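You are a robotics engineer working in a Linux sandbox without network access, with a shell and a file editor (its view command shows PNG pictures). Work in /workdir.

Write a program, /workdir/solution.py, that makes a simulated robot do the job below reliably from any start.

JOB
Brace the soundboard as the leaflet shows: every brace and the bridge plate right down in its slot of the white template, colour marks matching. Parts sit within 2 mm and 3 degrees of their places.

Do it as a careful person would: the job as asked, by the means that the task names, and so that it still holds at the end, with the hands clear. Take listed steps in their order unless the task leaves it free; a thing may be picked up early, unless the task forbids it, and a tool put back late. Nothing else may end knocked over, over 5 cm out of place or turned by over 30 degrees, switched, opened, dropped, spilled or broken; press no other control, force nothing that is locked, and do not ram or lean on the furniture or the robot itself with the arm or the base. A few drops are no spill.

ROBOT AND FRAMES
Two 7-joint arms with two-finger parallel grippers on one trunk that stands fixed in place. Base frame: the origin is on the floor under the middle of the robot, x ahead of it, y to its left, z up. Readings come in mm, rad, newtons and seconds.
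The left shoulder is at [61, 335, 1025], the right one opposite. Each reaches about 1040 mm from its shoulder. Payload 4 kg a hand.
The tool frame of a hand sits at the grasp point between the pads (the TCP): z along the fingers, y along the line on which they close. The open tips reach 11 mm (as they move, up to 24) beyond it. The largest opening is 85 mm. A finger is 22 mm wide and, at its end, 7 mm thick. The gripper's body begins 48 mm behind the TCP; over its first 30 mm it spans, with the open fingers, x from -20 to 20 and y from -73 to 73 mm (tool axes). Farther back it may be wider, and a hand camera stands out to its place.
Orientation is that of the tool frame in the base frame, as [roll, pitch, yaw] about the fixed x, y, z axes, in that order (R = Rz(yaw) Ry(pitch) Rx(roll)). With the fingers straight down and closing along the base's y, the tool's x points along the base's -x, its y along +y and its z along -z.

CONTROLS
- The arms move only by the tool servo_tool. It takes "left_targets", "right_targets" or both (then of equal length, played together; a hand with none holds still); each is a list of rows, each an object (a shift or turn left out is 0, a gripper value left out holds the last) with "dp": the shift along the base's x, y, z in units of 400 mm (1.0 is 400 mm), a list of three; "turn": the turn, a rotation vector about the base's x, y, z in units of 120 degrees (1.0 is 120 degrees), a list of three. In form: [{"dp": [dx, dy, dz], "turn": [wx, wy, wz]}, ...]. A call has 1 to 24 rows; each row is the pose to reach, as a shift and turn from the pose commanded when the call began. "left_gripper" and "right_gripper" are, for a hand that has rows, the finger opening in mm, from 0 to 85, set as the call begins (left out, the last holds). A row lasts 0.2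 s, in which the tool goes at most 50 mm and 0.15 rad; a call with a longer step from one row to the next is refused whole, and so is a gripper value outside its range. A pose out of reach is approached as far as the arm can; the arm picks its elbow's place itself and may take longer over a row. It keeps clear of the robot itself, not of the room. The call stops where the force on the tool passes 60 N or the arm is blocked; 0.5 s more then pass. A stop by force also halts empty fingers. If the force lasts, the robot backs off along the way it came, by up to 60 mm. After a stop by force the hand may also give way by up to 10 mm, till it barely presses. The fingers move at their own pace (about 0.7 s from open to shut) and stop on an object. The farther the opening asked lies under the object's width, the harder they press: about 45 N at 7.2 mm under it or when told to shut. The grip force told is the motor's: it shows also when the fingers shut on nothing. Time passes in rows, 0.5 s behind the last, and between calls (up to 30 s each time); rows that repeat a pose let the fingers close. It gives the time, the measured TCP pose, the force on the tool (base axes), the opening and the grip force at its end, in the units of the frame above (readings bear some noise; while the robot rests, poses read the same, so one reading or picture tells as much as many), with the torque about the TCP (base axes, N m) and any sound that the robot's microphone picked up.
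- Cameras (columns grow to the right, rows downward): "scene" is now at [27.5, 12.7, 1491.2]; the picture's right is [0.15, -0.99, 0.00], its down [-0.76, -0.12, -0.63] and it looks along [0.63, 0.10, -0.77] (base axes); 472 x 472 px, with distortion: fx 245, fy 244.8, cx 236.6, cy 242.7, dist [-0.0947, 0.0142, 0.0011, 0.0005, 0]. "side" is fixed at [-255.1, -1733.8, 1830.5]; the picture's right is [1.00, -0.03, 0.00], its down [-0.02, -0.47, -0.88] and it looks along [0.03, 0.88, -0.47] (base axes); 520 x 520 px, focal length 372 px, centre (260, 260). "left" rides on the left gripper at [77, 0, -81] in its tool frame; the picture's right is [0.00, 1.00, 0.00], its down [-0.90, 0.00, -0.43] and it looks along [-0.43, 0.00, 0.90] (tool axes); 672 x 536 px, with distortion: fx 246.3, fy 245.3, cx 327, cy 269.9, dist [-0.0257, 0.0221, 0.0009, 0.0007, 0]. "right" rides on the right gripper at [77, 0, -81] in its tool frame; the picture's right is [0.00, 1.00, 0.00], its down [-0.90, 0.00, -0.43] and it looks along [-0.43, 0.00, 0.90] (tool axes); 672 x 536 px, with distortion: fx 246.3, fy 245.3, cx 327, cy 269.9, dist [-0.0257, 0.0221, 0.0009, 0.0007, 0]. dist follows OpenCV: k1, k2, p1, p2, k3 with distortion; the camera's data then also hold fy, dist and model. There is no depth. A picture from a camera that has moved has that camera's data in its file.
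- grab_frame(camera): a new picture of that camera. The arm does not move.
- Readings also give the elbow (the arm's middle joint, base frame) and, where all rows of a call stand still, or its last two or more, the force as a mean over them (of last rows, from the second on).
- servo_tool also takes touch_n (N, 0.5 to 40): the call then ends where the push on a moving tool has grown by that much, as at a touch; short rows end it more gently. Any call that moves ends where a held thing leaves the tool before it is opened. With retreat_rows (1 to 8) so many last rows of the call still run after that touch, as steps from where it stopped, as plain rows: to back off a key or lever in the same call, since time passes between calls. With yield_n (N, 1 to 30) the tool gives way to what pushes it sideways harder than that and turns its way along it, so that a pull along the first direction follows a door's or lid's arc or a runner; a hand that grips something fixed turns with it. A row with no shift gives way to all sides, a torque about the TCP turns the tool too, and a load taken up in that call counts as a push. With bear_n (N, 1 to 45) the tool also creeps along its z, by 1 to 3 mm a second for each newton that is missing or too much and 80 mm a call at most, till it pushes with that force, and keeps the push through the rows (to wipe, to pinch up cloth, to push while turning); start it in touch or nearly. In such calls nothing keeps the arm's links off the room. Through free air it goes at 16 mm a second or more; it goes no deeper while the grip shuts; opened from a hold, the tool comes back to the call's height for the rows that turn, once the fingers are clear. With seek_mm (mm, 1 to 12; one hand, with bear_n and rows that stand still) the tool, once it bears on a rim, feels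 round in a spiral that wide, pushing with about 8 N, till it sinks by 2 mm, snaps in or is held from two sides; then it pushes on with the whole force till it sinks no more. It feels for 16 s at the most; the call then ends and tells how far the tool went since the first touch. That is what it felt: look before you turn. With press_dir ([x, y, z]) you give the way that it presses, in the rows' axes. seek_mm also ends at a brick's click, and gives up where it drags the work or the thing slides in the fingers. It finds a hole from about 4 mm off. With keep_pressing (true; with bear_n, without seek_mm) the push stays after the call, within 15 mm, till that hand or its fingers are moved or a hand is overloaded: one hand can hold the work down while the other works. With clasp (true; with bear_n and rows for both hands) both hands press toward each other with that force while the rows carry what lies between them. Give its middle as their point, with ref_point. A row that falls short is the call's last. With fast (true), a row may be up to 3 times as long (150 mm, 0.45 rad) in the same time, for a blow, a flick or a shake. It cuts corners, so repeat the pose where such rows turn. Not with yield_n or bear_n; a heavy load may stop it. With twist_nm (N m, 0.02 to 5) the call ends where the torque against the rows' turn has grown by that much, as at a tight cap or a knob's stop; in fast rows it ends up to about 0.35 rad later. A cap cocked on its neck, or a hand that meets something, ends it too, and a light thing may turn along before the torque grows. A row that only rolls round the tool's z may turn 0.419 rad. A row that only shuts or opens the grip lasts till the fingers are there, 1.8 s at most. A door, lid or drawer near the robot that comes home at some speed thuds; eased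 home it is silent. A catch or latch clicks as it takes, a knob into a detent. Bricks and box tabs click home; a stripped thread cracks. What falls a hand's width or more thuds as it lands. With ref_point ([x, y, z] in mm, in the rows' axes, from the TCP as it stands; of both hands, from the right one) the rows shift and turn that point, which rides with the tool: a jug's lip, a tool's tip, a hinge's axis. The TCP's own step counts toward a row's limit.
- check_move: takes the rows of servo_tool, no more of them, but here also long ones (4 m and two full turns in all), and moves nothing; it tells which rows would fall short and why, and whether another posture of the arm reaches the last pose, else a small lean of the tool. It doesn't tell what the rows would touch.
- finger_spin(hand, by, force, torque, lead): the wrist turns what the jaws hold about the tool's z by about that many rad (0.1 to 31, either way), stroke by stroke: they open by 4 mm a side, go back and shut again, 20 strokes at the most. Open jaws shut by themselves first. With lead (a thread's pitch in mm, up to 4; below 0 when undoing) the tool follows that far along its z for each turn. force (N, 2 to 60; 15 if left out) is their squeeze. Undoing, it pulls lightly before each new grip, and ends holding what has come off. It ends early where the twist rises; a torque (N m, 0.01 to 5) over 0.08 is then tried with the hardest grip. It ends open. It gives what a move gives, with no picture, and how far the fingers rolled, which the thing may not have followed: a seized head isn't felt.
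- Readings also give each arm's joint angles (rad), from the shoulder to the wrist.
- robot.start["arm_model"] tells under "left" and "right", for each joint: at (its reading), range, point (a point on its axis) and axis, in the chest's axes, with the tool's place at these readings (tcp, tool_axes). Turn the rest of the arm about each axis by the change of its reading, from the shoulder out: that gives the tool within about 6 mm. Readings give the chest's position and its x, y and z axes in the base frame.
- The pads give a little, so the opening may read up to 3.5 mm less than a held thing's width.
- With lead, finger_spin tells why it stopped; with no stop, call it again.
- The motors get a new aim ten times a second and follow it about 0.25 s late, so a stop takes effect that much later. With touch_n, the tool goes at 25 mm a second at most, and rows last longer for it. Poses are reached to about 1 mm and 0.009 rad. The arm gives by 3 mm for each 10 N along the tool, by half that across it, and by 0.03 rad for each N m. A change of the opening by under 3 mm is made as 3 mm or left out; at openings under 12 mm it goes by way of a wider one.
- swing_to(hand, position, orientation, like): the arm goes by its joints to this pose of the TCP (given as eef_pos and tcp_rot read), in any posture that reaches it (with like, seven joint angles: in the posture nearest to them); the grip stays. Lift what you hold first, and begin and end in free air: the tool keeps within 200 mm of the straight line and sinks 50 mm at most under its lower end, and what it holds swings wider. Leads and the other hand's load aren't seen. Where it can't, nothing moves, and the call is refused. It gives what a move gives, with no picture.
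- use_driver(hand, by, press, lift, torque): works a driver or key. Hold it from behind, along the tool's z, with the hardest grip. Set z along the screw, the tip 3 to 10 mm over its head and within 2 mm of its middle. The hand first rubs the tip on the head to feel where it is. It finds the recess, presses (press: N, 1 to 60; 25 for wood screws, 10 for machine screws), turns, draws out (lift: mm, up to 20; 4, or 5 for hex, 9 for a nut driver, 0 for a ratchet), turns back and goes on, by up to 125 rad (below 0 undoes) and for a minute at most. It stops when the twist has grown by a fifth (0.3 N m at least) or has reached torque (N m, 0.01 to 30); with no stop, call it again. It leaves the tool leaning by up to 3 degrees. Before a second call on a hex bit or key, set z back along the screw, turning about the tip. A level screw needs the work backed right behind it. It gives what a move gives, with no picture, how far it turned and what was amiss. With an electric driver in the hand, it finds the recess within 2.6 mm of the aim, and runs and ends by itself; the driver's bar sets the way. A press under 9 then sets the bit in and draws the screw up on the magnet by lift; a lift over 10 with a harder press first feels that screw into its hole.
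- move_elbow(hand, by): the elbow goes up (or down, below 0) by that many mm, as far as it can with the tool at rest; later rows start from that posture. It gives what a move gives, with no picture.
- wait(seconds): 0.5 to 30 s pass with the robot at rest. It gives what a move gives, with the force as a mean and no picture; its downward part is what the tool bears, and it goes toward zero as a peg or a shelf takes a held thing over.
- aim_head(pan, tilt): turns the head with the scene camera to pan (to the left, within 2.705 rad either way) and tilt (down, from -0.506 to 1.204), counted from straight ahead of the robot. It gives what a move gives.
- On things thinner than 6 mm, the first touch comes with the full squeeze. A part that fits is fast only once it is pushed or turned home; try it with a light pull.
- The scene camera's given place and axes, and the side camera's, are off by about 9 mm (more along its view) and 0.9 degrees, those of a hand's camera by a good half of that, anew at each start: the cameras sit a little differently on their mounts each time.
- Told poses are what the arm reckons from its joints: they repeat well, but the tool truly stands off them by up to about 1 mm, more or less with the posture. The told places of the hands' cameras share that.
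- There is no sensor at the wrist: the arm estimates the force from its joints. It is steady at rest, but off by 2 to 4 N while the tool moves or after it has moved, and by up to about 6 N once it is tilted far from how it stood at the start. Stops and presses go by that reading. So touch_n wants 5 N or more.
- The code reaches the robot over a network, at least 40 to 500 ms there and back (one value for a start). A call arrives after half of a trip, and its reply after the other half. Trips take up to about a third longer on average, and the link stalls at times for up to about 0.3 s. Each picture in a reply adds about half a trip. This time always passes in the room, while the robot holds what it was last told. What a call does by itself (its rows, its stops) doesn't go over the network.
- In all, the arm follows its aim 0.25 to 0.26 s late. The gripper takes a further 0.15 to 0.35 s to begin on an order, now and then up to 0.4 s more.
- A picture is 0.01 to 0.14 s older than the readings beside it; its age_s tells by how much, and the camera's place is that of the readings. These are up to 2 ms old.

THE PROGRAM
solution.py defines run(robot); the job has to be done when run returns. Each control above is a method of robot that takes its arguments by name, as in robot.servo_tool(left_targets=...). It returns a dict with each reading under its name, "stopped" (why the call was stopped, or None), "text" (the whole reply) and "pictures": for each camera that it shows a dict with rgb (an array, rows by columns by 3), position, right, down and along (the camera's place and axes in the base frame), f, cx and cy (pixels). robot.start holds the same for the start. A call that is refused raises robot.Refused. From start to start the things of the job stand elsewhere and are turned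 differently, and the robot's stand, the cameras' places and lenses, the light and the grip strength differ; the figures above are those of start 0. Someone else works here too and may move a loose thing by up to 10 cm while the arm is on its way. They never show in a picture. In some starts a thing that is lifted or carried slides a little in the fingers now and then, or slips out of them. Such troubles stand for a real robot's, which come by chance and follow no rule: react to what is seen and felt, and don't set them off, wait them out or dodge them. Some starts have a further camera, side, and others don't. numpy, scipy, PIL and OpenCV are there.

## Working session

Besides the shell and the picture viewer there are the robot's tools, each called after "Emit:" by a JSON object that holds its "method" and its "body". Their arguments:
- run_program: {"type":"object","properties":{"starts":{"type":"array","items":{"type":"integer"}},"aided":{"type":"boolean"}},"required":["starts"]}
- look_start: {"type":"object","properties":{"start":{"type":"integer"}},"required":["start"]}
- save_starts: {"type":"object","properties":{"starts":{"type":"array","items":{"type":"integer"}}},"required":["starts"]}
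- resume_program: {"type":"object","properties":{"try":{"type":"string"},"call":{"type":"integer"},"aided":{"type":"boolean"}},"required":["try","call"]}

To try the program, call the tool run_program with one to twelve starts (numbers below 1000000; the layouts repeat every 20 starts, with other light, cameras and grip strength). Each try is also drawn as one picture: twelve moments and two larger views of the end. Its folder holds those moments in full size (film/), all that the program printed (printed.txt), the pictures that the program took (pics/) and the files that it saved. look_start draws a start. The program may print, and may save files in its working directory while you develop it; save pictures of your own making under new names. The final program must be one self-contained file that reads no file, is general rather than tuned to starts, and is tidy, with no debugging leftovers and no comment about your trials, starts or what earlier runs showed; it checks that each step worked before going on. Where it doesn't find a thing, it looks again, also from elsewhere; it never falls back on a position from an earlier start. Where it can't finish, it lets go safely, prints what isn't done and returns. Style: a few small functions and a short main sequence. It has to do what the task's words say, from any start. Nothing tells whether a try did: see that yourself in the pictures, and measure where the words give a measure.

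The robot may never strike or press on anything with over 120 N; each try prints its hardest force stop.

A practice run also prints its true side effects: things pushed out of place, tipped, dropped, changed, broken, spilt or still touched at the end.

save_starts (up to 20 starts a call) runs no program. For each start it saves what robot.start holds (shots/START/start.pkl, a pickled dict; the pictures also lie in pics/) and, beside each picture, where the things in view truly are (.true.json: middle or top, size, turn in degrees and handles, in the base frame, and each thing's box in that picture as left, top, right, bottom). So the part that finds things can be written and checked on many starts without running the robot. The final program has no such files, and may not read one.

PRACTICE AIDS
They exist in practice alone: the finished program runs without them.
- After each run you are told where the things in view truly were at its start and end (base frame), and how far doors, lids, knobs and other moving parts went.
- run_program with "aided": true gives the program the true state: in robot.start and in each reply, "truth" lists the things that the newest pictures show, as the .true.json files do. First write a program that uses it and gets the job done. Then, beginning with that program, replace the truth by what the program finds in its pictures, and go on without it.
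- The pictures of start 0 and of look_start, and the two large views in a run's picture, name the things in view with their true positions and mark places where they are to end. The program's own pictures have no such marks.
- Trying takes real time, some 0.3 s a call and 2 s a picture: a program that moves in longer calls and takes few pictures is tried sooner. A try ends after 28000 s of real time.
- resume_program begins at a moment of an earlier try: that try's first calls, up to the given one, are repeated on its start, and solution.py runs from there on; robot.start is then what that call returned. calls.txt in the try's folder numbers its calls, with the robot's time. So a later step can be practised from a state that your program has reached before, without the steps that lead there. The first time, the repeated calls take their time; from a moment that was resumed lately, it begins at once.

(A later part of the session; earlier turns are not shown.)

```bash
cd /workdir && ls && ls src && wc -l src/*.py && cat src/60_job.py
```

```text
base_explore.py
dbg.py
ed.py
exp1.py
lib.py
mk.sh
old
pics
runs
sab.py
sab_lean.py
sab_plate.py
sab_wall.py
shots
solution.py
src
start0
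v
x_settle.py
x_survey.py
00_head.py
10_geometry.py
20_vision.py
30_detect.py
40_hand.py
50_setup.py
60_job.py
   47 src/00_head.py
  271 src/10_geometry.py
  149 src/20_vision.py
  129 src/30_detect.py
  142 src/40_hand.py
   35 src/50_setup.py
  483 src/60_job.py
 1256 total


# ---------------------------------------------------------------- planning a grip

Grip = namedtuple("Grip", "cost hand tool opening")

# Ways to set the fingers on a part: where on it, and how turned to it.
BY_THE_MIDDLE = [at(), at(yaw=np.pi)]
BY_THE_ENDS = [at(yaw=np.pi / 2), at(yaw=-np.pi / 2)]
BY_AN_EDGE = [at(y=aside) @ way for aside in range(-12, 13, 3) for way in BY_THE_MIDDLE + BY_THE_ENDS]


def tips_on(part, way, pitch=0.0):
    """The hand's pose in the part's frame; the camera is on the part's -x side unless turned."""
    tips = at(-np.clip(40 * pitch, -8, 8), 0, part.bite + 11 * abs(np.sin(pitch)), pitch=pitch)
    return way @ tips @ at(z=FINGER_TIP) @ DOWN


def fingertip(tool):
    """How high the lower corner of the fingertips is."""
    return moved(tool, [(-11, 0, FINGER_TIP), (11, 0, FINGER_TIP)])[:, 2].min()


def span(part, tool):
    """How wide the part is between the fingers."""
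    return abs(tool[0, 1]) * part.length + abs(tool[1, 1]) * part.width


def headroom(bench, thing, tool, opening):
    """By how much the fingers, opened that far around the thing, clear whatever else is under them."""
    outside = (0, 0), (3.5, 0), (7, 0), (11, 10), (16, 22)
    points = moved(tool, [(x, side * (opening / 2 + y), FINGER_TIP - back)
                          for x, side, (y, back) in product((-11, -5.5, 0, 5.5, 11), (1, -1), outside)])
    return (points[:, 2] - bench.ground(points, thing)).min()


def approaches(bench, hands, thing, ways=BY_THE_MIDDLE):
    """The poses in which a hand reaches the part in one of these ways; upright and clear of the leaflet is best."""
    for hand, way, pitch in product(hands, ways, np.radians(np.arange(-40, 46, 5))):
        tool = tips_on(thing.part, way, pitch)
        if hand.reaches(thing.pose @ tool):
            ahead = moved(thing.pose @ tool, CAMERA)[0] - bench.board[0, 3]
            cost = 400 * abs(pitch) + 3 * max(ahead - 130, 0) + 0.5 * hand.stretch(thing.pose @ tool)[0]
            yield Grip(cost + abs(way[0, 3]) + 3 * abs(way[1, 3]), hand, tool, 0)


def grips(bench, hands, thing, ways=BY_THE_MIDDLE):
    """The approaches that leave room for the open fingers, lifted as far as that takes."""
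    part, pose = thing
    for (cost, hand, tool, _), slack in product(approaches(bench, hands, thing, ways), (12, 6)):
        width, by_the_ends = span(part, tool), abs(tool[0, 1])
        lift = max(0.6 - headroom(bench, thing, pose @ tool, width + slack), 0)
        if part.bite + lift < 0.6 * np.interp(abs(moved(tool, (0, width / 2, FINGER_TIP))[0]), *part.roof.T):
            cost += 30 * lift + 60 * (slack < 12) + 120 * by_the_ends
            yield Grip(cost, hand, raised(tool, lift - TIP_RETREAT * by_the_ends), width + slack)


def touches(bench, hands, thing, ways):
    """The approaches that set the shut fingertips on top of the part; it costs more if they meet something else."""
    part, pose = thing
    for cost, hand, tool, _ in approaches(bench, hands, thing, ways):
        top = raised(tool, part.height - part.bite)
        _, y, z = moved(top, list(product((-11, 11), (-7, 7), [FINGER_TIP]))).T
        if max(y[z < part.height + 0.1].min(), -y[z < part.height + 0.1].max()) < part.width / 2 - 2:
            yield Grip(cost + 60 * max(1 - headroom(bench, thing, pose @ top, 2), 0), hand, top, 0)


def insertions(bench, hands, thing):
    """The ways to take a part that stands properly straight to an empty slot: cost, grip, slot number and seat."""
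    part = thing.part
    if part is PLATE or part is part.kind and bench.on_table(thing.pose):
        for grip, (index, seat) in product(grips(bench, hands, thing), bench.seats(part)):
            camera, other = moved(grip.tool, CAMERA), hands[grip.hand is hands[0]]
            if grip.hand.reaches(bench.board @ seat @ grip.tool) and (part.mark is None or camera[0] < 0):
                outside = np.linalg.norm(moved(seat, camera)[:2])
                yield grip.cost + 0.3 * outside - 0.4 * other.stretch(bench.board @ seat @ DOWN)[0], grip, index, seat


def cheapest(options):
    return min(options, key=lambda option: option[0], default=None)


def roomier(bench, part, pose):
    """The nearest pose to which the part can slide and where the fingers have room for it."""
    foot = np.vstack(np.linspace(part.footprint, np.roll(part.footprint, 1, axis=0), 12)) * (0.9, 0.7, 1)
    limit = max(TABLE_ROOM[0] - 30, abs((pose - bench.board)[0, 3]))
    for x, y in sorted(product(range(-100, 101, 4), repeat=2), key=lambda shift: np.hypot(shift[0], 2 * shift[1])):
        goal = bench.settled(part, at(*pose[:3, 3], heading(pose)) @ at(x, y))
        way = [moved(pose, foot) + (goal - pose)[:3, 3] * (share, share, 0) for share in (0.25, 0.5, 0.75, 1)]
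        way = np.vstack(way + [moved(goal, foot)])
        if np.hypot(x, y) > 6 and abs((goal - bench.board)[0, 3]) < limit and (bench.ground(way) < way[:, 2] + 3).all():
            room = min(headroom(bench, None, goal @ tips_on(part, at(along)), part.width + 14) for along in (-9, 9))
            if room > (part.bite - 1 if part is PLATE else -2):
                return goal
    raise Trouble(f"there is no room to grip the {part.name}")


def free_spot(bench, hands, hand, shape, held):
    """The nearest place on the table where the hand can set down what it holds, and from where that can go in."""
    middle = bench.board[:2, 3]
    spots = [at(*middle + (x, y), bench.table, yaw)
             for x, y, yaw in product((-172, -140, -70, 0, 70), range(-400, 401, 20), np.arange(4) * np.pi / 2)]
    spots.sort(key=lambda spot: np.linalg.norm((spot - hand.aim)[:3, 3]) + 40 * abs(hand.twist(spot @ held)))
    for margin, spot in product((25, 11), spots):
        steps = np.linspace(-1, 1, 41) * (shape.length / 2 + margin), np.linspace(-margin, margin, 11), [0]
        around = moved(spot, list(product(*steps)))
        if (np.abs(around[:, :2] - middle) < TABLE_ROOM).all() and bench.ground(around).max() < bench.table + 1:
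            if hand.reaches(spot @ held) and any(insertions(bench, hands, Thing(shape.kind, spot))):
                return spot
    raise Trouble(f"there is no free place for the {shape.name}")


def rubbing(along, across, turn, height):
    """Small shifts and turns that cover this range, to feel for a slot with."""
    return [at(along * np.sin(0.66 * row), across * np.sin(1.65 * row), height, turn * np.sin(0.99 * row))
            for row in range(20)]


def check_grip(hand, part, held):
    if not hand.holds(span(part, held)):
        raise Trouble(f"the {part.name} is not between the fingers")


def offset(part, pose, goal):
    """How far the part's foot is, at the most, from standing right over the goal."""
    return np.abs(moved(inverse(goal) @ pose, part.footprint) - part.footprint)[:, :2].max()


# ---------------------------------------------------------------- the job

class Job:
    """Both hands at the bench; `hand` is the one at work. `outlooks` holds how to look at each filled slot."""

    def __init__(self, robot):
        self.hands = Hand(robot, "right"), Hand(robot, "left")
        self.hand, self.bench, self.outlooks, self.chance = self.hands[0], None, {}, np.random.default_rng()

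    def other(self):
        return self.hands[self.hand is self.hands[0]]

    def use(self, hand):
        self.hand = hand
        self.other().park()
        if hand.awkward():
            hand.park()

    def travel(self, goal, height, gap=None, radius=100):
        """Move over the work, keeping what the hand sweeps through clear of the leaflet behind the board."""
        board = self.bench.board
        self.hand.travel(goal, board[2, 3] + height, gap, board[0, 3] + 175 - max(radius, 100))

    def persist(self, step, tries):
        """Repeat `step(attempt)` until it returns something; after each trouble the hand lets go."""
        for attempt in range(tries):
            try:
                result = step(attempt)
                if result is not None:
                    return result
            except Trouble as trouble:
                print(f"Trouble: {trouble}.")
                self.hand.let_go()
        raise Stuck("no try was left")

    def set_up(self, hand, afresh):
        """Calibrate this hand on the board; returns the board's pose."""
        self.use(hand)
        return calibrate(hand, find_board(hand) if afresh or self.bench is None else self.bench.board)

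    def get_ready(self):
        for hand in self.hands:
            board = self.persist(lambda attempt: self.set_up(hand, attempt > 0), 4)
            self.bench = self.bench or Bench(board)
            with suppress(Trouble):
                self.take_stock(hand.side, 270)

    def take_stock(self, side, height):
        """Note the parts that stand on this side of the board."""
        kinds = [part for part in dict(JOB) if self.bench.empty(part)]
        self.bench.learn(self.survey(kinds, self.bench.board[:3, 3] + (30, 350 * side + 15, 0), height, False))

    def views(self, middle, height):
        """Three pictures of the table around this point, taken by the nearer hand."""
        self.use(min(self.hands, key=lambda hand: np.linalg.norm(middle - hand.shoulder) - 100 * (hand is self.hand)))
        hand, views = self.hand, []
        for ahead, aside in ((50, 20), (-50, 20), (0, -60)):
            self.travel(hand.vantage(middle + (ahead, aside * hand.side, 0), height, np.pi / 2 * hand.side), 120, gap=0)
            views.append(hand.look())
        return views

    def survey(self, kinds, middle, height, fallen=True):
        """Look around this point for parts of these kinds that are not known so far."""
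        bench = self.bench
        middle = np.array([min(middle[0], bench.board[0, 3] + 110), middle[1], bench.table])
        things = spot(self.views(middle, height), middle, bench, kinds, fallen)
        trays = [Thing(TRAY, raised(pose, -TRAY_HEIGHT)) for part, pose in things if bench.on_tray(part, pose)]
        bench.trays = trays or bench.trays
        return things

    def search(self, part):
        """Look for the missing parts of this kind, first where the hand was last; a closer look confirms each."""
        bench, hand, low = self.bench, self.hand, 140 + 0.4 * part.length
        areas = [(hand.tool[:3, 3], low), (bench.board[:3, 3], 260)]
        areas += [(bench.board[:3, 3] + (x, y * side, 0), height) for x, y, height in ((30, 350, 270), (-90, 230, 220))
                  for side in (hand.side, -hand.side)]
        for middle, height in areas:
            if (missing := len(bench.empty(part)) - len(bench.known(part))) > 0:
                for _, pose in self.survey([part], middle + self.chance.uniform(-25, 25, 3), height)[:missing]:
                    outside = pose[:3, 3] + 45 * unit((pose - bench.board)[:3, 3])
                    closer = self.survey([part], outside, low)
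                    bench.learn([thing for thing in closer if close(thing.pose, pose, 30, 4)][:1])

    def find(self, part):
        """The loose parts of this kind; missing ones are searched for."""
        bench = self.bench
        for _ in range(3):
            self.search(part)
            if bench.known(part):
                return bench.known(part)
            bench.loose = []
            for side in (self.hand.side, -self.hand.side):
                self.take_stock(side, self.chance.uniform(210, 290))
        raise Stuck(f"the {part.name} was not found")

    def locate(self, thing, grip):
        """Look at the part from ever closer; returns its pose, with the open fingers right over it."""
        (part, pose), hand, views = thing, self.hand, []
        spread = np.multiply(self.bench.freedom(part, pose), (1, 1, 1, 0.02, 1, 1))
        self.travel(hand.vantage(pose[:3, 3], 130, heading(pose @ grip.tool)), 90, grip.opening)
        for scale, reaches in ((1, (8, 6, 4, 3, 2, 2)), (0.5, (6, 4, 3, 2, 2))):
            views.append(hand.look())
            pose, share, _ = fit(part, pose, views, spread * scale, reaches)
            newest = fit(part, pose, views[-1:], spread * 0.05, (2,)).share
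            if min(share / 0.8, newest / 0.6) < self.bench.clearness(*thing):
                raise Trouble(f"the {part.name} is no longer where it was seen")
            hand.go(raised(pose @ grip.tool, part.height + 12))
        if part is PLATE:
            hand.set_gap(0)
            if not hand.feel_down(25):
                raise Trouble(f"the {part.name} was not felt")
            felt = (hand.tool - pose @ grip.tool)[2, 3] + fingertip(grip.tool) - part.height
            hand.go(raised(pose @ grip.tool, part.height + 12))
            hand.set_gap(grip.opening)
            pose = fit(part, raised(pose, felt), views, spread * (0.5, 0.5, 0.02, 0.5, 0.5, 0.5)).pose
        return pose

    def take_up(self, thing, grip):
        """Begin to work on this part: from here on it is not known where it is. Returns the hand."""
        self.bench.forget(thing)
        if grip is None:
            raise Trouble(f"the {thing.part.name} is out of reach")
        self.use(grip.hand)
        return grip.hand

    def pick(self, thing, grip):
        """Take the part; returns the hand's pose in the part's frame."""
        part, hand = thing.part, self.take_up(thing, grip)
        pose = self.locate(thing, grip)
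        hand.slide(pose @ grip.tool, 4, touch_n=18)
        if not close(hand.tool, pose @ grip.tool, 5, 0.05):
            raise Trouble(f"the fingers did not get down around the {part.name}")
        if part is PLATE and fingertip(grip.tool) > -1.5:
            hand.feel_down(4)
        hand.grip(span(part, grip.tool))
        view = hand.look()
        check_grip(hand, part, grip.tool)
        return inverse(fit(part, pose, [view], (0.3, 2, 0.1, 0.01, 0.002, 0.02)).pose) @ hand.tool

    def hover(self, part, held, seat):
        """Bring the held part close over its slot; returns `held` as it is now, for the part may have slid."""
        hand, bench = self.hand, self.bench
        for _ in range(3):
            goal = bench.board @ seat
            self.travel(raised(goal @ held, SLOT_DEPTH + 20), held[2, 3] + 20, radius=part.length / 2)
            view = hand.look()
            if close(goal, self.sight_board(view) @ seat, 5, 0.03):
                break
        check_grip(hand, part, held)
        expected = hand.tool @ inverse(held)
        pose, share, _ = fit(part, expected, [view], (1, 0.03, 2, 0.001, 0.004, 0.0005), (8, 6, 4, 3, 2, 2))
        if share > part.clear and (pose - expected)[2, 3] < -1.5:
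            held = inverse(pose) @ hand.tool
        height = max(6.5 if part is BLUE else 3, 1.5 - fingertip(held))
        hand.go(raised(bench.board @ seat @ held, SLOT_DEPTH + height), step=6)
        self.sight_board(hand.look())
        return held

    def sight_board(self, view):
        """Take the board's pose from this picture."""
        board = see_board(view, self.bench.board)
        if board is None:
            raise Trouble("the board is not to be seen")
        self.bench.board = board
        return board

    def lower_plate(self, held, goal):
        """Steer the plate right over its slot, as low as the fingertips allow; it drops in when they open."""
        hand, height = self.hand, SLOT_DEPTH + 1 - min(fingertip(held), 0)
        aim = raised(goal @ held, height)
        for _ in range(12):
            hand.play([goal @ at(1, 1, 2, 0.02) @ inverse(goal) @ aim] * 2 + [aim])
            hand.rest()
            error = inverse(goal) @ hand.tool @ inverse(held)
            if offset(PLATE, error, np.eye(4)) < 0.35:
                break
            aim = goal @ at(-0.6 * error[0, 3], -0.6 * error[1, 3], 0, -0.6 * heading(error)) @ inverse(goal) @ aim

    def lower_brace(self, part, held, goal):
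        """Set the brace down, and feel about with it until it sinks into the slot."""
        hand = self.hand
        hand.slide(raised(goal @ held, -3), 1.5, touch_n=12)
        for along, across in ((1.8, 1.2), (2.6, 1.5), (3.4, 1.8)):
            hand.rest()
            height = (inverse(goal) @ hand.tool @ inverse(held))[2, 3]
            if height < 3.0:
                break
            hand.play([goal @ rub @ held for rub in rubbing(along, across, 2 * across / part.length, height - 5)])

    def get_over(self, thing):
        """Bring shut fingers close over the part, as upright as can be, for a tilted hand tips a brace in its slot."""
        def effort(touch):
            turn = np.linalg.norm(turn_between(self.hand.aim, thing.pose @ touch.tool))
            return touch.cost + 1000 * abs(touch.tool[2, 0]) + 100 * (touch.hand is not self.hand) + 50 * turn

        touch = min(touches(self.bench, self.hands, thing, BY_THE_MIDDLE), key=effort, default=None)
        if touch is None:
            raise Trouble(f"the {thing.part.name} is out of reach")
        self.use(touch.hand)
        self.travel(raised(thing.pose @ touch.tool, 15), 70, gap=0)
        return touch.hand, touch.tool

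    def press_home(self, part, seat):
        """Press on the released part with the shut fingers, rub it in if need be, and feel that it is right down."""
        hand, top = self.get_over(Thing(part, self.bench.board @ seat))
        goal = self.sight_board(hand.look()) @ seat
        for along, across in ((2, 1.2), (3.5, 2.5), (0, 0)):
            hand.go(raised(goal @ top, 7), step=4)
            touched = hand.feel_down(19)
            hand.rest()
            height = (hand.tool - goal @ top)[2, 3]
            if not touched or height < 0.9 or height > 8 or not along:
                break
            hand.play([goal @ rub @ top for rub in rubbing(along, across * (part is PLATE), 0, height - 2.5)])
        hand.go(raised(goal @ top, 15), step=10)
        if not touched or not -2.5 < height < 0.9:
            raise Trouble(f"the {part.name} is not right down in its slot")
        if not self.seated(part, seat):
            raise Trouble(f"the {part.name} does not stand straight in its slot")

    def seated(self, part, seat):
        """Whether the part is seen to stand straight in its slot, from close above."""
        view = self.hand.look()
        goal = self.sight_board(view) @ seat
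        return presence(part, goal, view, self.bench.board) > 0.45 and (part is PLATE or upright(part, goal, view))

    def insert(self, thing, grip, seat):
        part = thing.part
        held = self.hover(part, self.pick(thing, grip), seat)
        if part is PLATE:
            self.lower_plate(held, self.bench.board @ seat)
        else:
            self.lower_brace(part, held, self.bench.board @ seat)
        self.hand.set_gap(part.width + 7)
        self.hand.go(raised(self.hand.aim, 30), step=10)
        self.press_home(part, seat)

    def hand_over(self, shape, held):
        """Pass a brace that was taken on its side to the other hand, which gets it the right way up."""
        part, giver, taker = shape.kind, self.hand, self.other()
        held = inverse(shape.frame) @ held
        side, along = np.sign(held[1, 3]), held[0, 3]
        pose = at(*self.bench.board[:3, 3] + (-20, 0, 60), np.pi * (side != giver.side), roll=side * np.pi / 4)
        taken = tips_on(part, at(along - 26 * np.sign(along), yaw=np.pi * (side == giver.side)))
        self.travel(at(*(pose @ held)[:3, 3], heading(pose @ held)) @ DOWN, 85, radius=part.length / 2)
        giver.go(pose @ held, step=25)
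        taker.travel(pose @ raised(taken, 120), 900, part.width + 14)
        taker.slide(pose @ raised(taken, 30), 20)
        if not taker.slide(pose @ taken, 8):
            taker.grip(part.width)
        taker.rest()
        keeper, leaver = (taker, giver) if taker.holds(part.width) else (giver, taker)
        leaver.set_gap(30)
        leaver.slide(leaver.aim @ at(z=-100), 15)
        self.use(keeper)
        check_grip(taker, part, taken)
        return taken

    def lay_out(self, thing):
        """Move a part that is not fit to go straight to its slot to a free spot, standing it up if the grip allows."""
        bench, shape = self.bench, thing.part
        ways = [at(x) @ way for x in np.arange(-7.5, 8) * 13 for way in BY_THE_MIDDLE if abs(x) < shape.roof[0, 0] + 4]
        grip = cheapest(grips(bench, self.hands, thing, ways + BY_THE_ENDS * (shape.kind is SHORT)))
        if grip is None:
            return self.make_room(thing)
        held = self.pick(thing, grip)
        self.hand.go(raised(self.hand.aim, 25))
        if shape is not shape.kind and abs(held[1, 1]) > 0.5 and fingertip(held) < 3.5:
            shape, held = shape.kind, self.hand_over(shape, held)
        spot = free_spot(bench, self.hands, self.hand, shape, held)
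        self.travel(raised(spot @ held, 10), held[2, 3] + 30, radius=shape.length / 2)
        self.hand.feel_down(20)
        self.hand.set_gap(span(shape, held) + 12)
        self.hand.go(raised(self.hand.aim, 30))
        bench.loose.append(Thing(shape, spot))

    def make_room(self, thing):
        self.bench.forget(thing)
        self.drag(thing, roomier(self.bench, *thing), BY_AN_EDGE)

    def drag(self, thing, goal, ways=BY_THE_MIDDLE):
        """Slide the part toward `goal` under the shut fingertips."""
        pose, grip = thing.pose, cheapest(touches(self.bench, self.hands, thing, ways))
        hand, turn = self.take_up(thing, grip), wrapped(heading(goal) - heading(pose))
        self.travel(raised(pose @ grip.tool, 12), 70, gap=0)
        hand.feel_down(20)
        hand.slide(at(*goal[:2, 3], -2, turn) @ at(*-pose[:2, 3]) @ hand.aim, 2)
        hand.go(raised(hand.aim, 20))

    def work_on(self, part, patient):
        """Take the next step toward filling a slot for this kind of part; returns the slot's number once it is filled.

        While `patient`, a part that lies almost in its slot is rubbed in instead of being taken out again.
        """
        bench, plans, almost = self.bench, [], 5 if part is PLATE else 2
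        for thing in self.find(part):
            for index, seat in bench.seats(part):
                if patient and thing.part is part and offset(part, thing.pose, bench.board @ seat) < almost:
                    self.drag(thing, bench.board @ seat)
                    self.press_home(part, seat)
                    return index
            plan = cheapest(insertions(bench, self.hands, thing))
            if plan is None:
                return self.lay_out(thing)
            plans.append((plan[0] - 100 * (plan[1].hand is self.hand), thing, *plan[1:]))
        _, thing, grip, index, seat = cheapest(plans)
        self.insert(thing, grip, seat)
        return index

    def fit_part(self, part):
        """Put one part of this kind into a slot, setting right what goes wrong; one that keeps resisting is shifted."""
        def step(attempt):
            return self.make_room(self.find(part)[-1]) if attempt in (7, 11) else self.work_on(part, attempt % 3 < 2)

        index = self.persist(step, 16)
        self.bench.filled.append(index)
        self.outlooks[index] = self.hand, inverse(self.bench.board) @ raised(self.hand.aim, 10)

    def revisit(self, index):
        """Look at a filled slot once more; tells whether its part is still seated."""
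        hand, pose = self.outlooks[index]
        self.use(hand)
        self.travel(self.bench.board @ pose, 70, gap=0)
        return self.seated(*JOB[index])

    def inspect(self):
        """The number of the first slot found whose part is not seated any more, or None."""
        for index in sorted(self.bench.filled, key=lambda number: self.outlooks[number][0] is not self.hand):
            if not self.persist(lambda _: self.revisit(index), 3):
                return index
        return None

    def fill_slots(self):
        """Put in what is missing, in the leaflet's order, until a last look shows every slot filled."""
        for _ in range(5):
            for part, _ in JOB:
                if self.bench.empty(part):
                    self.fit_part(part)
            if (amiss := self.inspect()) is None:
                return
            self.bench.filled.remove(amiss)
        raise Stuck("parts do not stay in their slots")


def run(robot):
    job = Job(robot)
    try:
        job.get_ready()
        job.fill_slots()
    except (Trouble, Stuck) as trouble:
        left = [part.name for index, (part, _) in enumerate(JOB) if not job.bench or index not in job.bench.filled]
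        print(f"Stopped, as {trouble}. Not in place: {', '.join(left)}.")
    for hand in (job.hand, job.other()):
        with suppress(Trouble):
            hand.park()
```

```bash
cd /workdir && cat src/00_head.py src/10_geometry.py
```

```text
"""Brace a guitar soundboard: every brace and the bridge plate goes into its slot of the white template.

Lengths are in mm and angles in rad. A pose is a 4x4 matrix. The board's frame lies in the template's top, where
the two cross slots meet, with x toward the neck. A part's frame lies in the middle of its foot, with x along it.
"""
from collections import namedtuple
from contextlib import suppress
from itertools import product

import cv2
import numpy as np
from scipy import ndimage
from scipy.optimize import least_squares
from scipy.spatial.transform import Rotation

# The template's rim and windows: halves of symmetric outlines, outlines with a mirror twin, and single ones.
HALVED = """
    191.4,0 191.1,19 189.8,39 187.1,59.1 184.3,71.1 181.3,80.1 177.4,88.2 172.7,95 166.3,101.5 158.5,106.8
    150.3,110.8 141.3,113.6 132.3,115.1 122.2,115.5 106.9,113.7 68.4,104.3 56.3,103 44.3,103.6 32.1,106.3
    16.6,112.2 -23.4,134.2 -38.2,140.4 -51.1,144.5 -65.1,147.7 -79.7,149.5 -92.7,150 -106.3,149.3 -116.6,147.6
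    -126.7,145.1 -137.8,140.9 -147.6,135.8 -156.9,129.6 -167.4,120.5 -175,112.1 -181.3,103.6 -187.8,92.3
    -194.1,77.8 -198,65.3 -201.6,50.4 -204,35.9 -206,17.7 -206.6,0;
    20.1,0 20.7,3.2 22.9,6.4 61.8,48.2 64.5,49.9 67.7,50.7 71.5,50 119.8,29.6 122.5,28 124.5,25.6 125.6,22.2
    125.8,0;
    154.6,0 154.6,69.6 155.6,73.2 157.9,75.9 160.7,77.3 164.1,77.7 167.9,76.3 170.7,73.4 173.2,66.4 176.1,51.1
    178.1,34.2 179.1,16.5 179.3,0"""
PAIRED = """
    -100.6,131.4 -98.3,135.7 -93.8,138.1 -84.5,138 -74.1,137 -59.8,134.5 -52.4,132.1 -49.1,128.3 -48.4,124.3
    -49.4,121 -50.9,118.8 -68.1,102.8 -71.3,101.1 -75.2,101 -77.8,102.1 -80,103.7 -98.5,123.6 -100.3,126.7;
    -3.2,109.3 -0.6,105.9 0.1,103 -0.1,100.5 -1.9,96.9 -34.8,66.3 -39,64.7 -43.2,65.5 -46.3,67.6 -53,75.1
    -54.2,77.8 -54.4,81 -53.5,83.9 -51.7,86.4 -21.5,114.4 -17.3,115.7 -13.6,115.2;
    92.7,97.8 100.2,100.1 115.9,103 120.6,102.3 123.4,99.9 125,97.5 125.7,94.1 125.7,67.3 125.2,62.6 122.7,58.8
    118.7,56.9 114.2,57.3 94,65.8 90.8,68.1 89.1,71.4 88.8,74.6 89.6,77.4 92.8,82 89.1,86.7 88.4,90.8 89.7,94.7;
    53.3,89.6 56.2,86.2 57,82.7 56.5,79.8 54.7,76.9 18.8,38.2 5.7,24.3 2.9,22.8 -0.8,22.2 -5.1,23.7 -19.2,38.7
    -20.8,42.8 -20.5,46.3 -18.6,49.7 18,83.7 18.6,84.7 19.4,89.8 22,93.2 25.1,94.7 28.3,95 40,92.3 50.2,91"""
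SINGLE = """
    -188.6,24 -185.8,24.6 -182.4,24 -179.7,22.4 -177.5,19.2 -125.7,-99.6 -121.5,-104.5 -120.9,-108.7
    -122.2,-112.8 -131.7,-123 -135.5,-125.7 -140.4,-126.2 -146.1,-122.8 -155.3,-115.7 -163.6,-107.4 -170.5,-98.4
    -177.4,-86.8 -182.9,-73.5 -187.3,-59.3 -190.8,-42.6 -193.3,-24.2 -194.3,-10.1 -194.4,6.1 -193.8,17.4
    -192.1,21.3;
    -110.1,94.3 -105.5,93.8 -102.4,91.6 -79,66.4 -76.8,63 -76.4,57.3 -76.4,-0.2 -77.8,-4.1 -80.6,-6.8 -82.7,-7.7
    -85.9,-8 -88.7,-7.3 -91.5,-5.2 -93.6,-1.5 -116.9,82.9 -117.2,87.6 -114.8,91.9;
    -138.9,125.8 -135.8,125.6 -132.9,124.2 -126.9,117.9 -125.4,114.1 -126.2,109.3 -129,106.1 -132.4,104.6
    -145.4,100.9 -146,99.7 -107.8,-38.5 -107.5,-42.1 -109,-45.7 -111.6,-48.2 -114.8,-49.4 -118.1,-49.2
    -120.7,-48.1 -122.8,-46 -124.4,-43.2 -162.4,43.7 -164.2,44.9 -177.9,39 -181.7,38.4 -184.8,39.1 -187,40.7
    -188.5,42.6 -189.6,45.9 -189.4,49.6 -184.7,67.6 -178.8,82.8 -172.8,94.3 -166.3,103.5 -160.3,110.1
    -149.7,119.9 -142.3,124.8"""

SLOT_DEPTH = 4.0
BOARD_HEIGHT = 27.0
BASE_HEIGHT = 20.0
BASE_MARGIN = 8.0
TABLE_HEIGHT = 740.0
TABLE_ROOM = (190.0, 440.0)
TRAY_HEIGHT = 17.0
MARK = (-96.6, -67.3)
FINGER_TIP = 24.0
TIP_RETREAT = 2.5
CAMERA = (77.0, 0.0, -81.0)
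WRIST = 309.5
NEAREST, REACH = 255.0, 715.0
PARK_JOINTS = [-0.14, 0.31, 0.61, 1.66, -0.19, 1.24, 2.37]
MAP_SCALE = 0.6
LEAST_ROLL = 0.07
UP = np.array([0.0, 0.0, 1.0])
DOWN = np.diag([-1.0, 1.0, -1.0, 1.0])

# Weights of red, green and blue under which a thing is brighter than what lies around it.
WHITE, WOOD, DARK, GREEN = (0, 0, 1), (1, 0, -0.8), (3, -6.5, 3), (0, 1, 0)


class Trouble(Exception):
    """A step did not work; it is worth another try."""


class Stuck(Exception):
    """The job cannot be carried on."""


# ---------------------------------------------------------------- geometry

def rigid(rotation, position):
    pose = np.eye(4)
    pose[:3, :3], pose[:3, 3] = rotation.as_matrix(), position
    return pose


def at(x=0.0, y=0.0, z=0.0, yaw=0.0, pitch=0.0, roll=0.0):
    return rigid(Rotation.from_euler("ZYX", [yaw, pitch, roll]), (x, y, z))


def nudge(six):
    return rigid(Rotation.from_rotvec(six[3:6]), six[:3])


def moved(pose, points):
    return np.asarray(points, float) @ pose[:3, :3].T + pose[:3, 3]


def raised(pose, height):
    return at(z=height) @ pose


def inverse(pose):
    return np.linalg.inv(pose)


def heading(pose):
    return np.arctan2(-pose[0, 1], pose[1, 1])


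def turn_between(start, goal):
    return Rotation.from_matrix(goal[:3, :3] @ start[:3, :3].T).as_rotvec()


def close(one, other, distance, angle):
    return np.linalg.norm((one - other)[:3, 3]) < distance and np.linalg.norm(turn_between(one, other)) < angle


def wrapped(angle):
    return (angle + np.pi) % (2 * np.pi) - np.pi


def unit(vectors):
    return vectors / np.maximum(np.linalg.norm(vectors, axis=-1, keepdims=True), 1e-9)


def edge_samples(start, end, outward, tint, spacing):
    """Rows of point, tangent, outward direction and colour weights along one edge."""
    start, end = np.asarray(start, float), np.asarray(end, float)
    length = np.linalg.norm(end - start)
    count = max(1, int(np.ceil(length / spacing)))
    points = start + (end - start) * ((np.arange(count) + 0.5) / count)[:, None]
    return np.stack([points] + [np.tile(row, (count, 1)) for row in (unit(end - start), outward, tint)], axis=1)


# ---------------------------------------------------------------- the template and the parts

def read_outlines(text):
    return [np.array([pair.split(",") for pair in outline.split()], float) for outline in text.split(";")]


def mirrored(outline):
    return outline[::-1] * (1, -1)


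class Template:
    """The white template's outlines, each with the white on its left."""

    def __init__(self):
        self.outlines = [np.vstack([half, mirrored(half)[1:-1]]) for half in read_outlines(HALVED)]
        self.outlines += read_outlines(PAIRED) + [mirrored(one) for one in read_outlines(PAIRED)]
        self.outlines += read_outlines(SINGLE)
        self.rim = self.outlines[0]
        corners = [np.c_[outline, np.zeros(len(outline))] for outline in self.outlines]
        self.samples = np.vstack([edge_samples(a, b, unit(np.cross(b - a, UP)), WHITE, 3.0)
                                  for ring in corners for a, b in zip(ring, np.roll(ring, -1, axis=0))])
        relief = np.zeros((500, 500))
        for outlines, height in (([self.widened(BASE_MARGIN)], BASE_HEIGHT), ([self.rim], BOARD_HEIGHT),
                                 (self.outlines[1:], BOARD_HEIGHT - SLOT_DEPTH)):
            cv2.fillPoly(relief, [np.int32(outline + 250) for outline in outlines], height)
        self.relief = cv2.dilate(relief, np.ones((3, 3)))

    def widened(self, margin):
        tangents = unit(np.roll(self.rim, -1, axis=0) - np.roll(self.rim, 1, axis=0))
        return self.rim + margin * tangents[:, ::-1] * (1, -1)

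    def edges(self, eye):
        return self.samples

    def drawing(self, yaw, scale, half):
        """How bright the board is from above: table 0, wood 0.5, template 1."""
        image = np.zeros((2 * half + 1, 2 * half + 1), np.float32)
        slots = [moved(slot, part.footprint)[:, :2] for part, slot in JOB]
        for index, outline in enumerate(self.outlines + slots):
            corners = outline @ at(yaw=yaw)[:2, :2].T * scale + half
            cv2.fillPoly(image, [np.int32(corners * 16)], 0.5 if index else 1.0, shift=4)
        return cv2.GaussianBlur(image, (0, 0), 1.0)


class Part:
    """A convex prism: `ring` is one end face, counterclockwise about `sweep`, which leads to the other.

    It counts as seen where the share `clear` of its edges shows. The fingertips hold it `bite` above its foot.
    `mark` is the colour channel of its mark, which shows from above at y = `stripe`.
    """

    def __init__(self, name, ring, sweep, tint, clear, bite, mark=None):
        self.name, self.tint, self.clear, self.bite, self.mark = name, tint, clear, bite, mark
        self.kind, self.frame, self.stripe = self, np.eye(4), 0.0
        self.ring, self.sweep = ring, sweep = np.array(ring, float), np.array(sweep, float)
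        self.corners = np.vstack([ring, ring + sweep])
        self.length, self.width, self.height = np.ptp(self.corners, axis=0)
        self.footprint = self.corners[self.corners[:, 2] < 0.1]
        self.footprint = self.footprint[np.argsort(np.arctan2(self.footprint[:, 1], self.footprint[:, 0]))]
        self.roof = np.array(sorted((x, z) for x, _, z in self.corners if x > 0 and z > 0.1))
        after, axis = np.roll(ring, -1, axis=0), unit(sweep)
        sides = unit(np.cross(after - ring, axis))
        self.creases = []
        for index, (a, b, side) in enumerate(zip(ring, after, sides)):
            self.creases += [(a, b, side, -axis), (a + sweep, b + sweep, side, axis),
                             (a, a + sweep, side, sides[index - 1])]

    def lying(self, side):
        """This part on its side, as a shape of its own; its `frame` is the pose of the standing `kind` in it."""
        frame = at(y=side * self.height / 2, z=self.width / 2, roll=side * np.pi / 2)
        ring, sweep = moved(frame, self.ring), frame[:3, :3] @ self.sweep
        shape = Part(self.name, ring, sweep, self.tint, self.clear, 1.2, self.mark)
        shape.kind, shape.frame, shape.stripe = self, frame, side * (2.7 - self.height / 2)
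        return shape

    def edges(self, eye):
        """The outline as seen from `eye`, and the ends of the colour mark."""
        rows = [edge_samples(a, b, one + other, self.tint, min(3.0, np.linalg.norm(b - a) / 6))
                for a, b, one, other in self.creases if ((eye - a) @ one > 0) != ((eye - a) @ other > 0)]
        if self.mark is not None:
            rows += [edge_samples(*[(x, self.stripe + y, self.height) for y in (-2.2, 2.2)], (toward, 0, 0), GREEN, 1.0)
                     for x, toward in zip(MARK, (1, -1))]
        return np.vstack(rows)


def brace(name, length, width, height, flat, toe, mark=None):
    """A brace with a flat top of that length, tapering to `toe` mm high at its ends."""
    profile = [(-length, 0), (-length, toe), (-flat, height), (flat, height), (length, toe), (length, 0)]
    return Part(name, [(x / 2, -width / 2, z) for x, z in profile], (0, width, 0), WOOD, 0.55, 3.0, mark)


def slot(x, y, degrees):
    return at(x, y, -SLOT_DEPTH, np.radians(degrees))


PLATE = Part("bridge plate", [(-58, 14, 0), (-29.5, -14, 0), (29.5, -14, 0), (58, 14, 0)], (0, 0, 3), DARK, 0.45, -3.5)
RED = brace("red cross brace", 290, 8, 15, 200, 5, mark=0)
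BLUE = brace("blue cross brace", 290, 8, 15, 200, 5, mark=2)
THICK = brace("thick upper brace", 179.4, 12, 16, 93, 5.3)
LONG_BAR = brace("long tone bar", 168.1, 7, 13, 90, 4.8)
SHORT_BAR = brace("short tone bar", 132, 7, 13, 66, 4.8)
SHORT = brace("short brace", 47.5, 6.4, 11, 20, 5.6)
TRAY = brace("plate's tray", 110, 56, 11, 109, 11)

# The leaflet's order. Colour marks lie on a part's -x side; so does the board's middle for the short braces.
JOB = [(PLATE, slot(-53.9, 0, 90)), (RED, slot(-20.4, -21.85, 47)), (BLUE, slot(-20.4, 21.85, -47)),
       (THICK, slot(140.15, 0, 90)), (LONG_BAR, slot(-110.3, 14.9, -74.5)), (SHORT_BAR, slot(-144.2, -27.5, -66.4)),
       (SHORT, slot(-46.75, 106.85, 43)), (SHORT, slot(-12.75, 70.95, 43)), (SHORT, slot(102.6, 49.55, -22.8)),
       (SHORT, slot(-46.75, -106.85, -43)), (SHORT, slot(-12.75, -70.95, -43)), (SHORT, slot(102.6, -49.55, 22.8))]
TEMPLATE = Template()
Thing = namedtuple("Thing", "part pose")


def overlap(one, other):
    """Whether two things lie along each other in the same place."""
    short, long = sorted((one, other), key=lambda thing: thing.part.length)
    x, y, _ = moved(inverse(long.pose) @ short.pose, np.outer((-0.3, 0, 0.3), (short.part.length, 0, 0))).T
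    return np.sum((np.abs(x) < long.part.length / 2) & (np.abs(y) < 0.8 * long.part.width)) > 1


class Bench:
    """What is known of the workplace: the board's pose, the filled slots, the loose parts and the plate's tray."""

    def __init__(self, board):
        self.board, self.table = board, board[2, 3] - BOARD_HEIGHT
        self.filled, self.loose, self.trays = [], [], []

    def empty(self, part):
        return [index for index, (kind, _) in enumerate(JOB) if kind is part and index not in self.filled]

    def seats(self, part):
        """The empty slots' numbers, each with the ways round that the part may go in."""
        turns = (0, np.pi) if part.mark is None and part is not PLATE else (0,)
        return [(index, JOB[index][1] @ at(yaw=turn)) for index in self.empty(part) for turn in turns]

    def known(self, part):
        return [thing for thing in self.loose if thing.part.kind is part]

    def learn(self, things):
        self.loose = [one for one in self.loose if not any(overlap(one, new) for new in things)] + things

    def forget(self, thing):
        self.loose = [one for one in self.loose if one is not thing]

    def placed(self):
        return [Thing(JOB[index][0], self.board @ JOB[index][1]) for index in self.filled]

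    def things(self):
        return self.placed() + self.trays + self.loose

    def ground(self, points, but=None):
        """The height of the table, the board or any thing `but` that one at each point."""
        x, y, _ = np.int32(moved(inverse(self.board), points).T + 250).clip(0, 499)
        heights = self.table + TEMPLATE.relief[y, x]
        for part, pose in (thing for thing in self.things() if thing is not but):
            x, y, _ = moved(inverse(pose), points).T
            roof = pose[2, 3] + pose[2, 0] * x + np.interp(np.abs(x), *part.roof.T)
            heights = np.maximum(heights, roof * (np.abs(x) < part.length / 2 + 1) * (np.abs(y) < part.width / 2 + 1))
        return heights

    def settled(self, part, pose):
        """The pose in which the part comes to rest there."""
        along, slopes = np.linspace(-0.5, 0.5, 61) * part.length, np.linspace(-0.6, 0.6, 121)
        heights = self.ground(moved(pose, np.outer(along, (1, 0, 0))))
        levels = (heights - np.outer(slopes, along)).max(axis=1)
        return at(*pose[:2, 3], levels.min(), heading(pose), -np.arctan(slopes[levels.argmin()]))

    def freedom(self, part, pose):
        """How far off a resting part may be, along and about its axes: on the table or the tray it lies flat."""
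        if self.on_table(pose) or self.on_tray(part, pose):
            return 5, 5, 0.5, 0.002, 0.002, 0.05
        return 5, 5, 3, 0.1 if part is PLATE else 0.02, 5 / part.length, 0.05

    def clearness(self, part, pose):
        """The share of a resting part's edges that has to show: less where it lies among other things."""
        return part.clear * (1 if self.on_table(pose) or self.on_tray(part, pose) else 0.7)

    def on_table(self, pose):
        return pose[2, 3] < self.table + 2.5

    def on_tray(self, part, pose):
        return part is PLATE and abs(pose[2, 3] - self.table - TRAY_HEIGHT) < 1.8 and pose[2, 2] > 0.999
```

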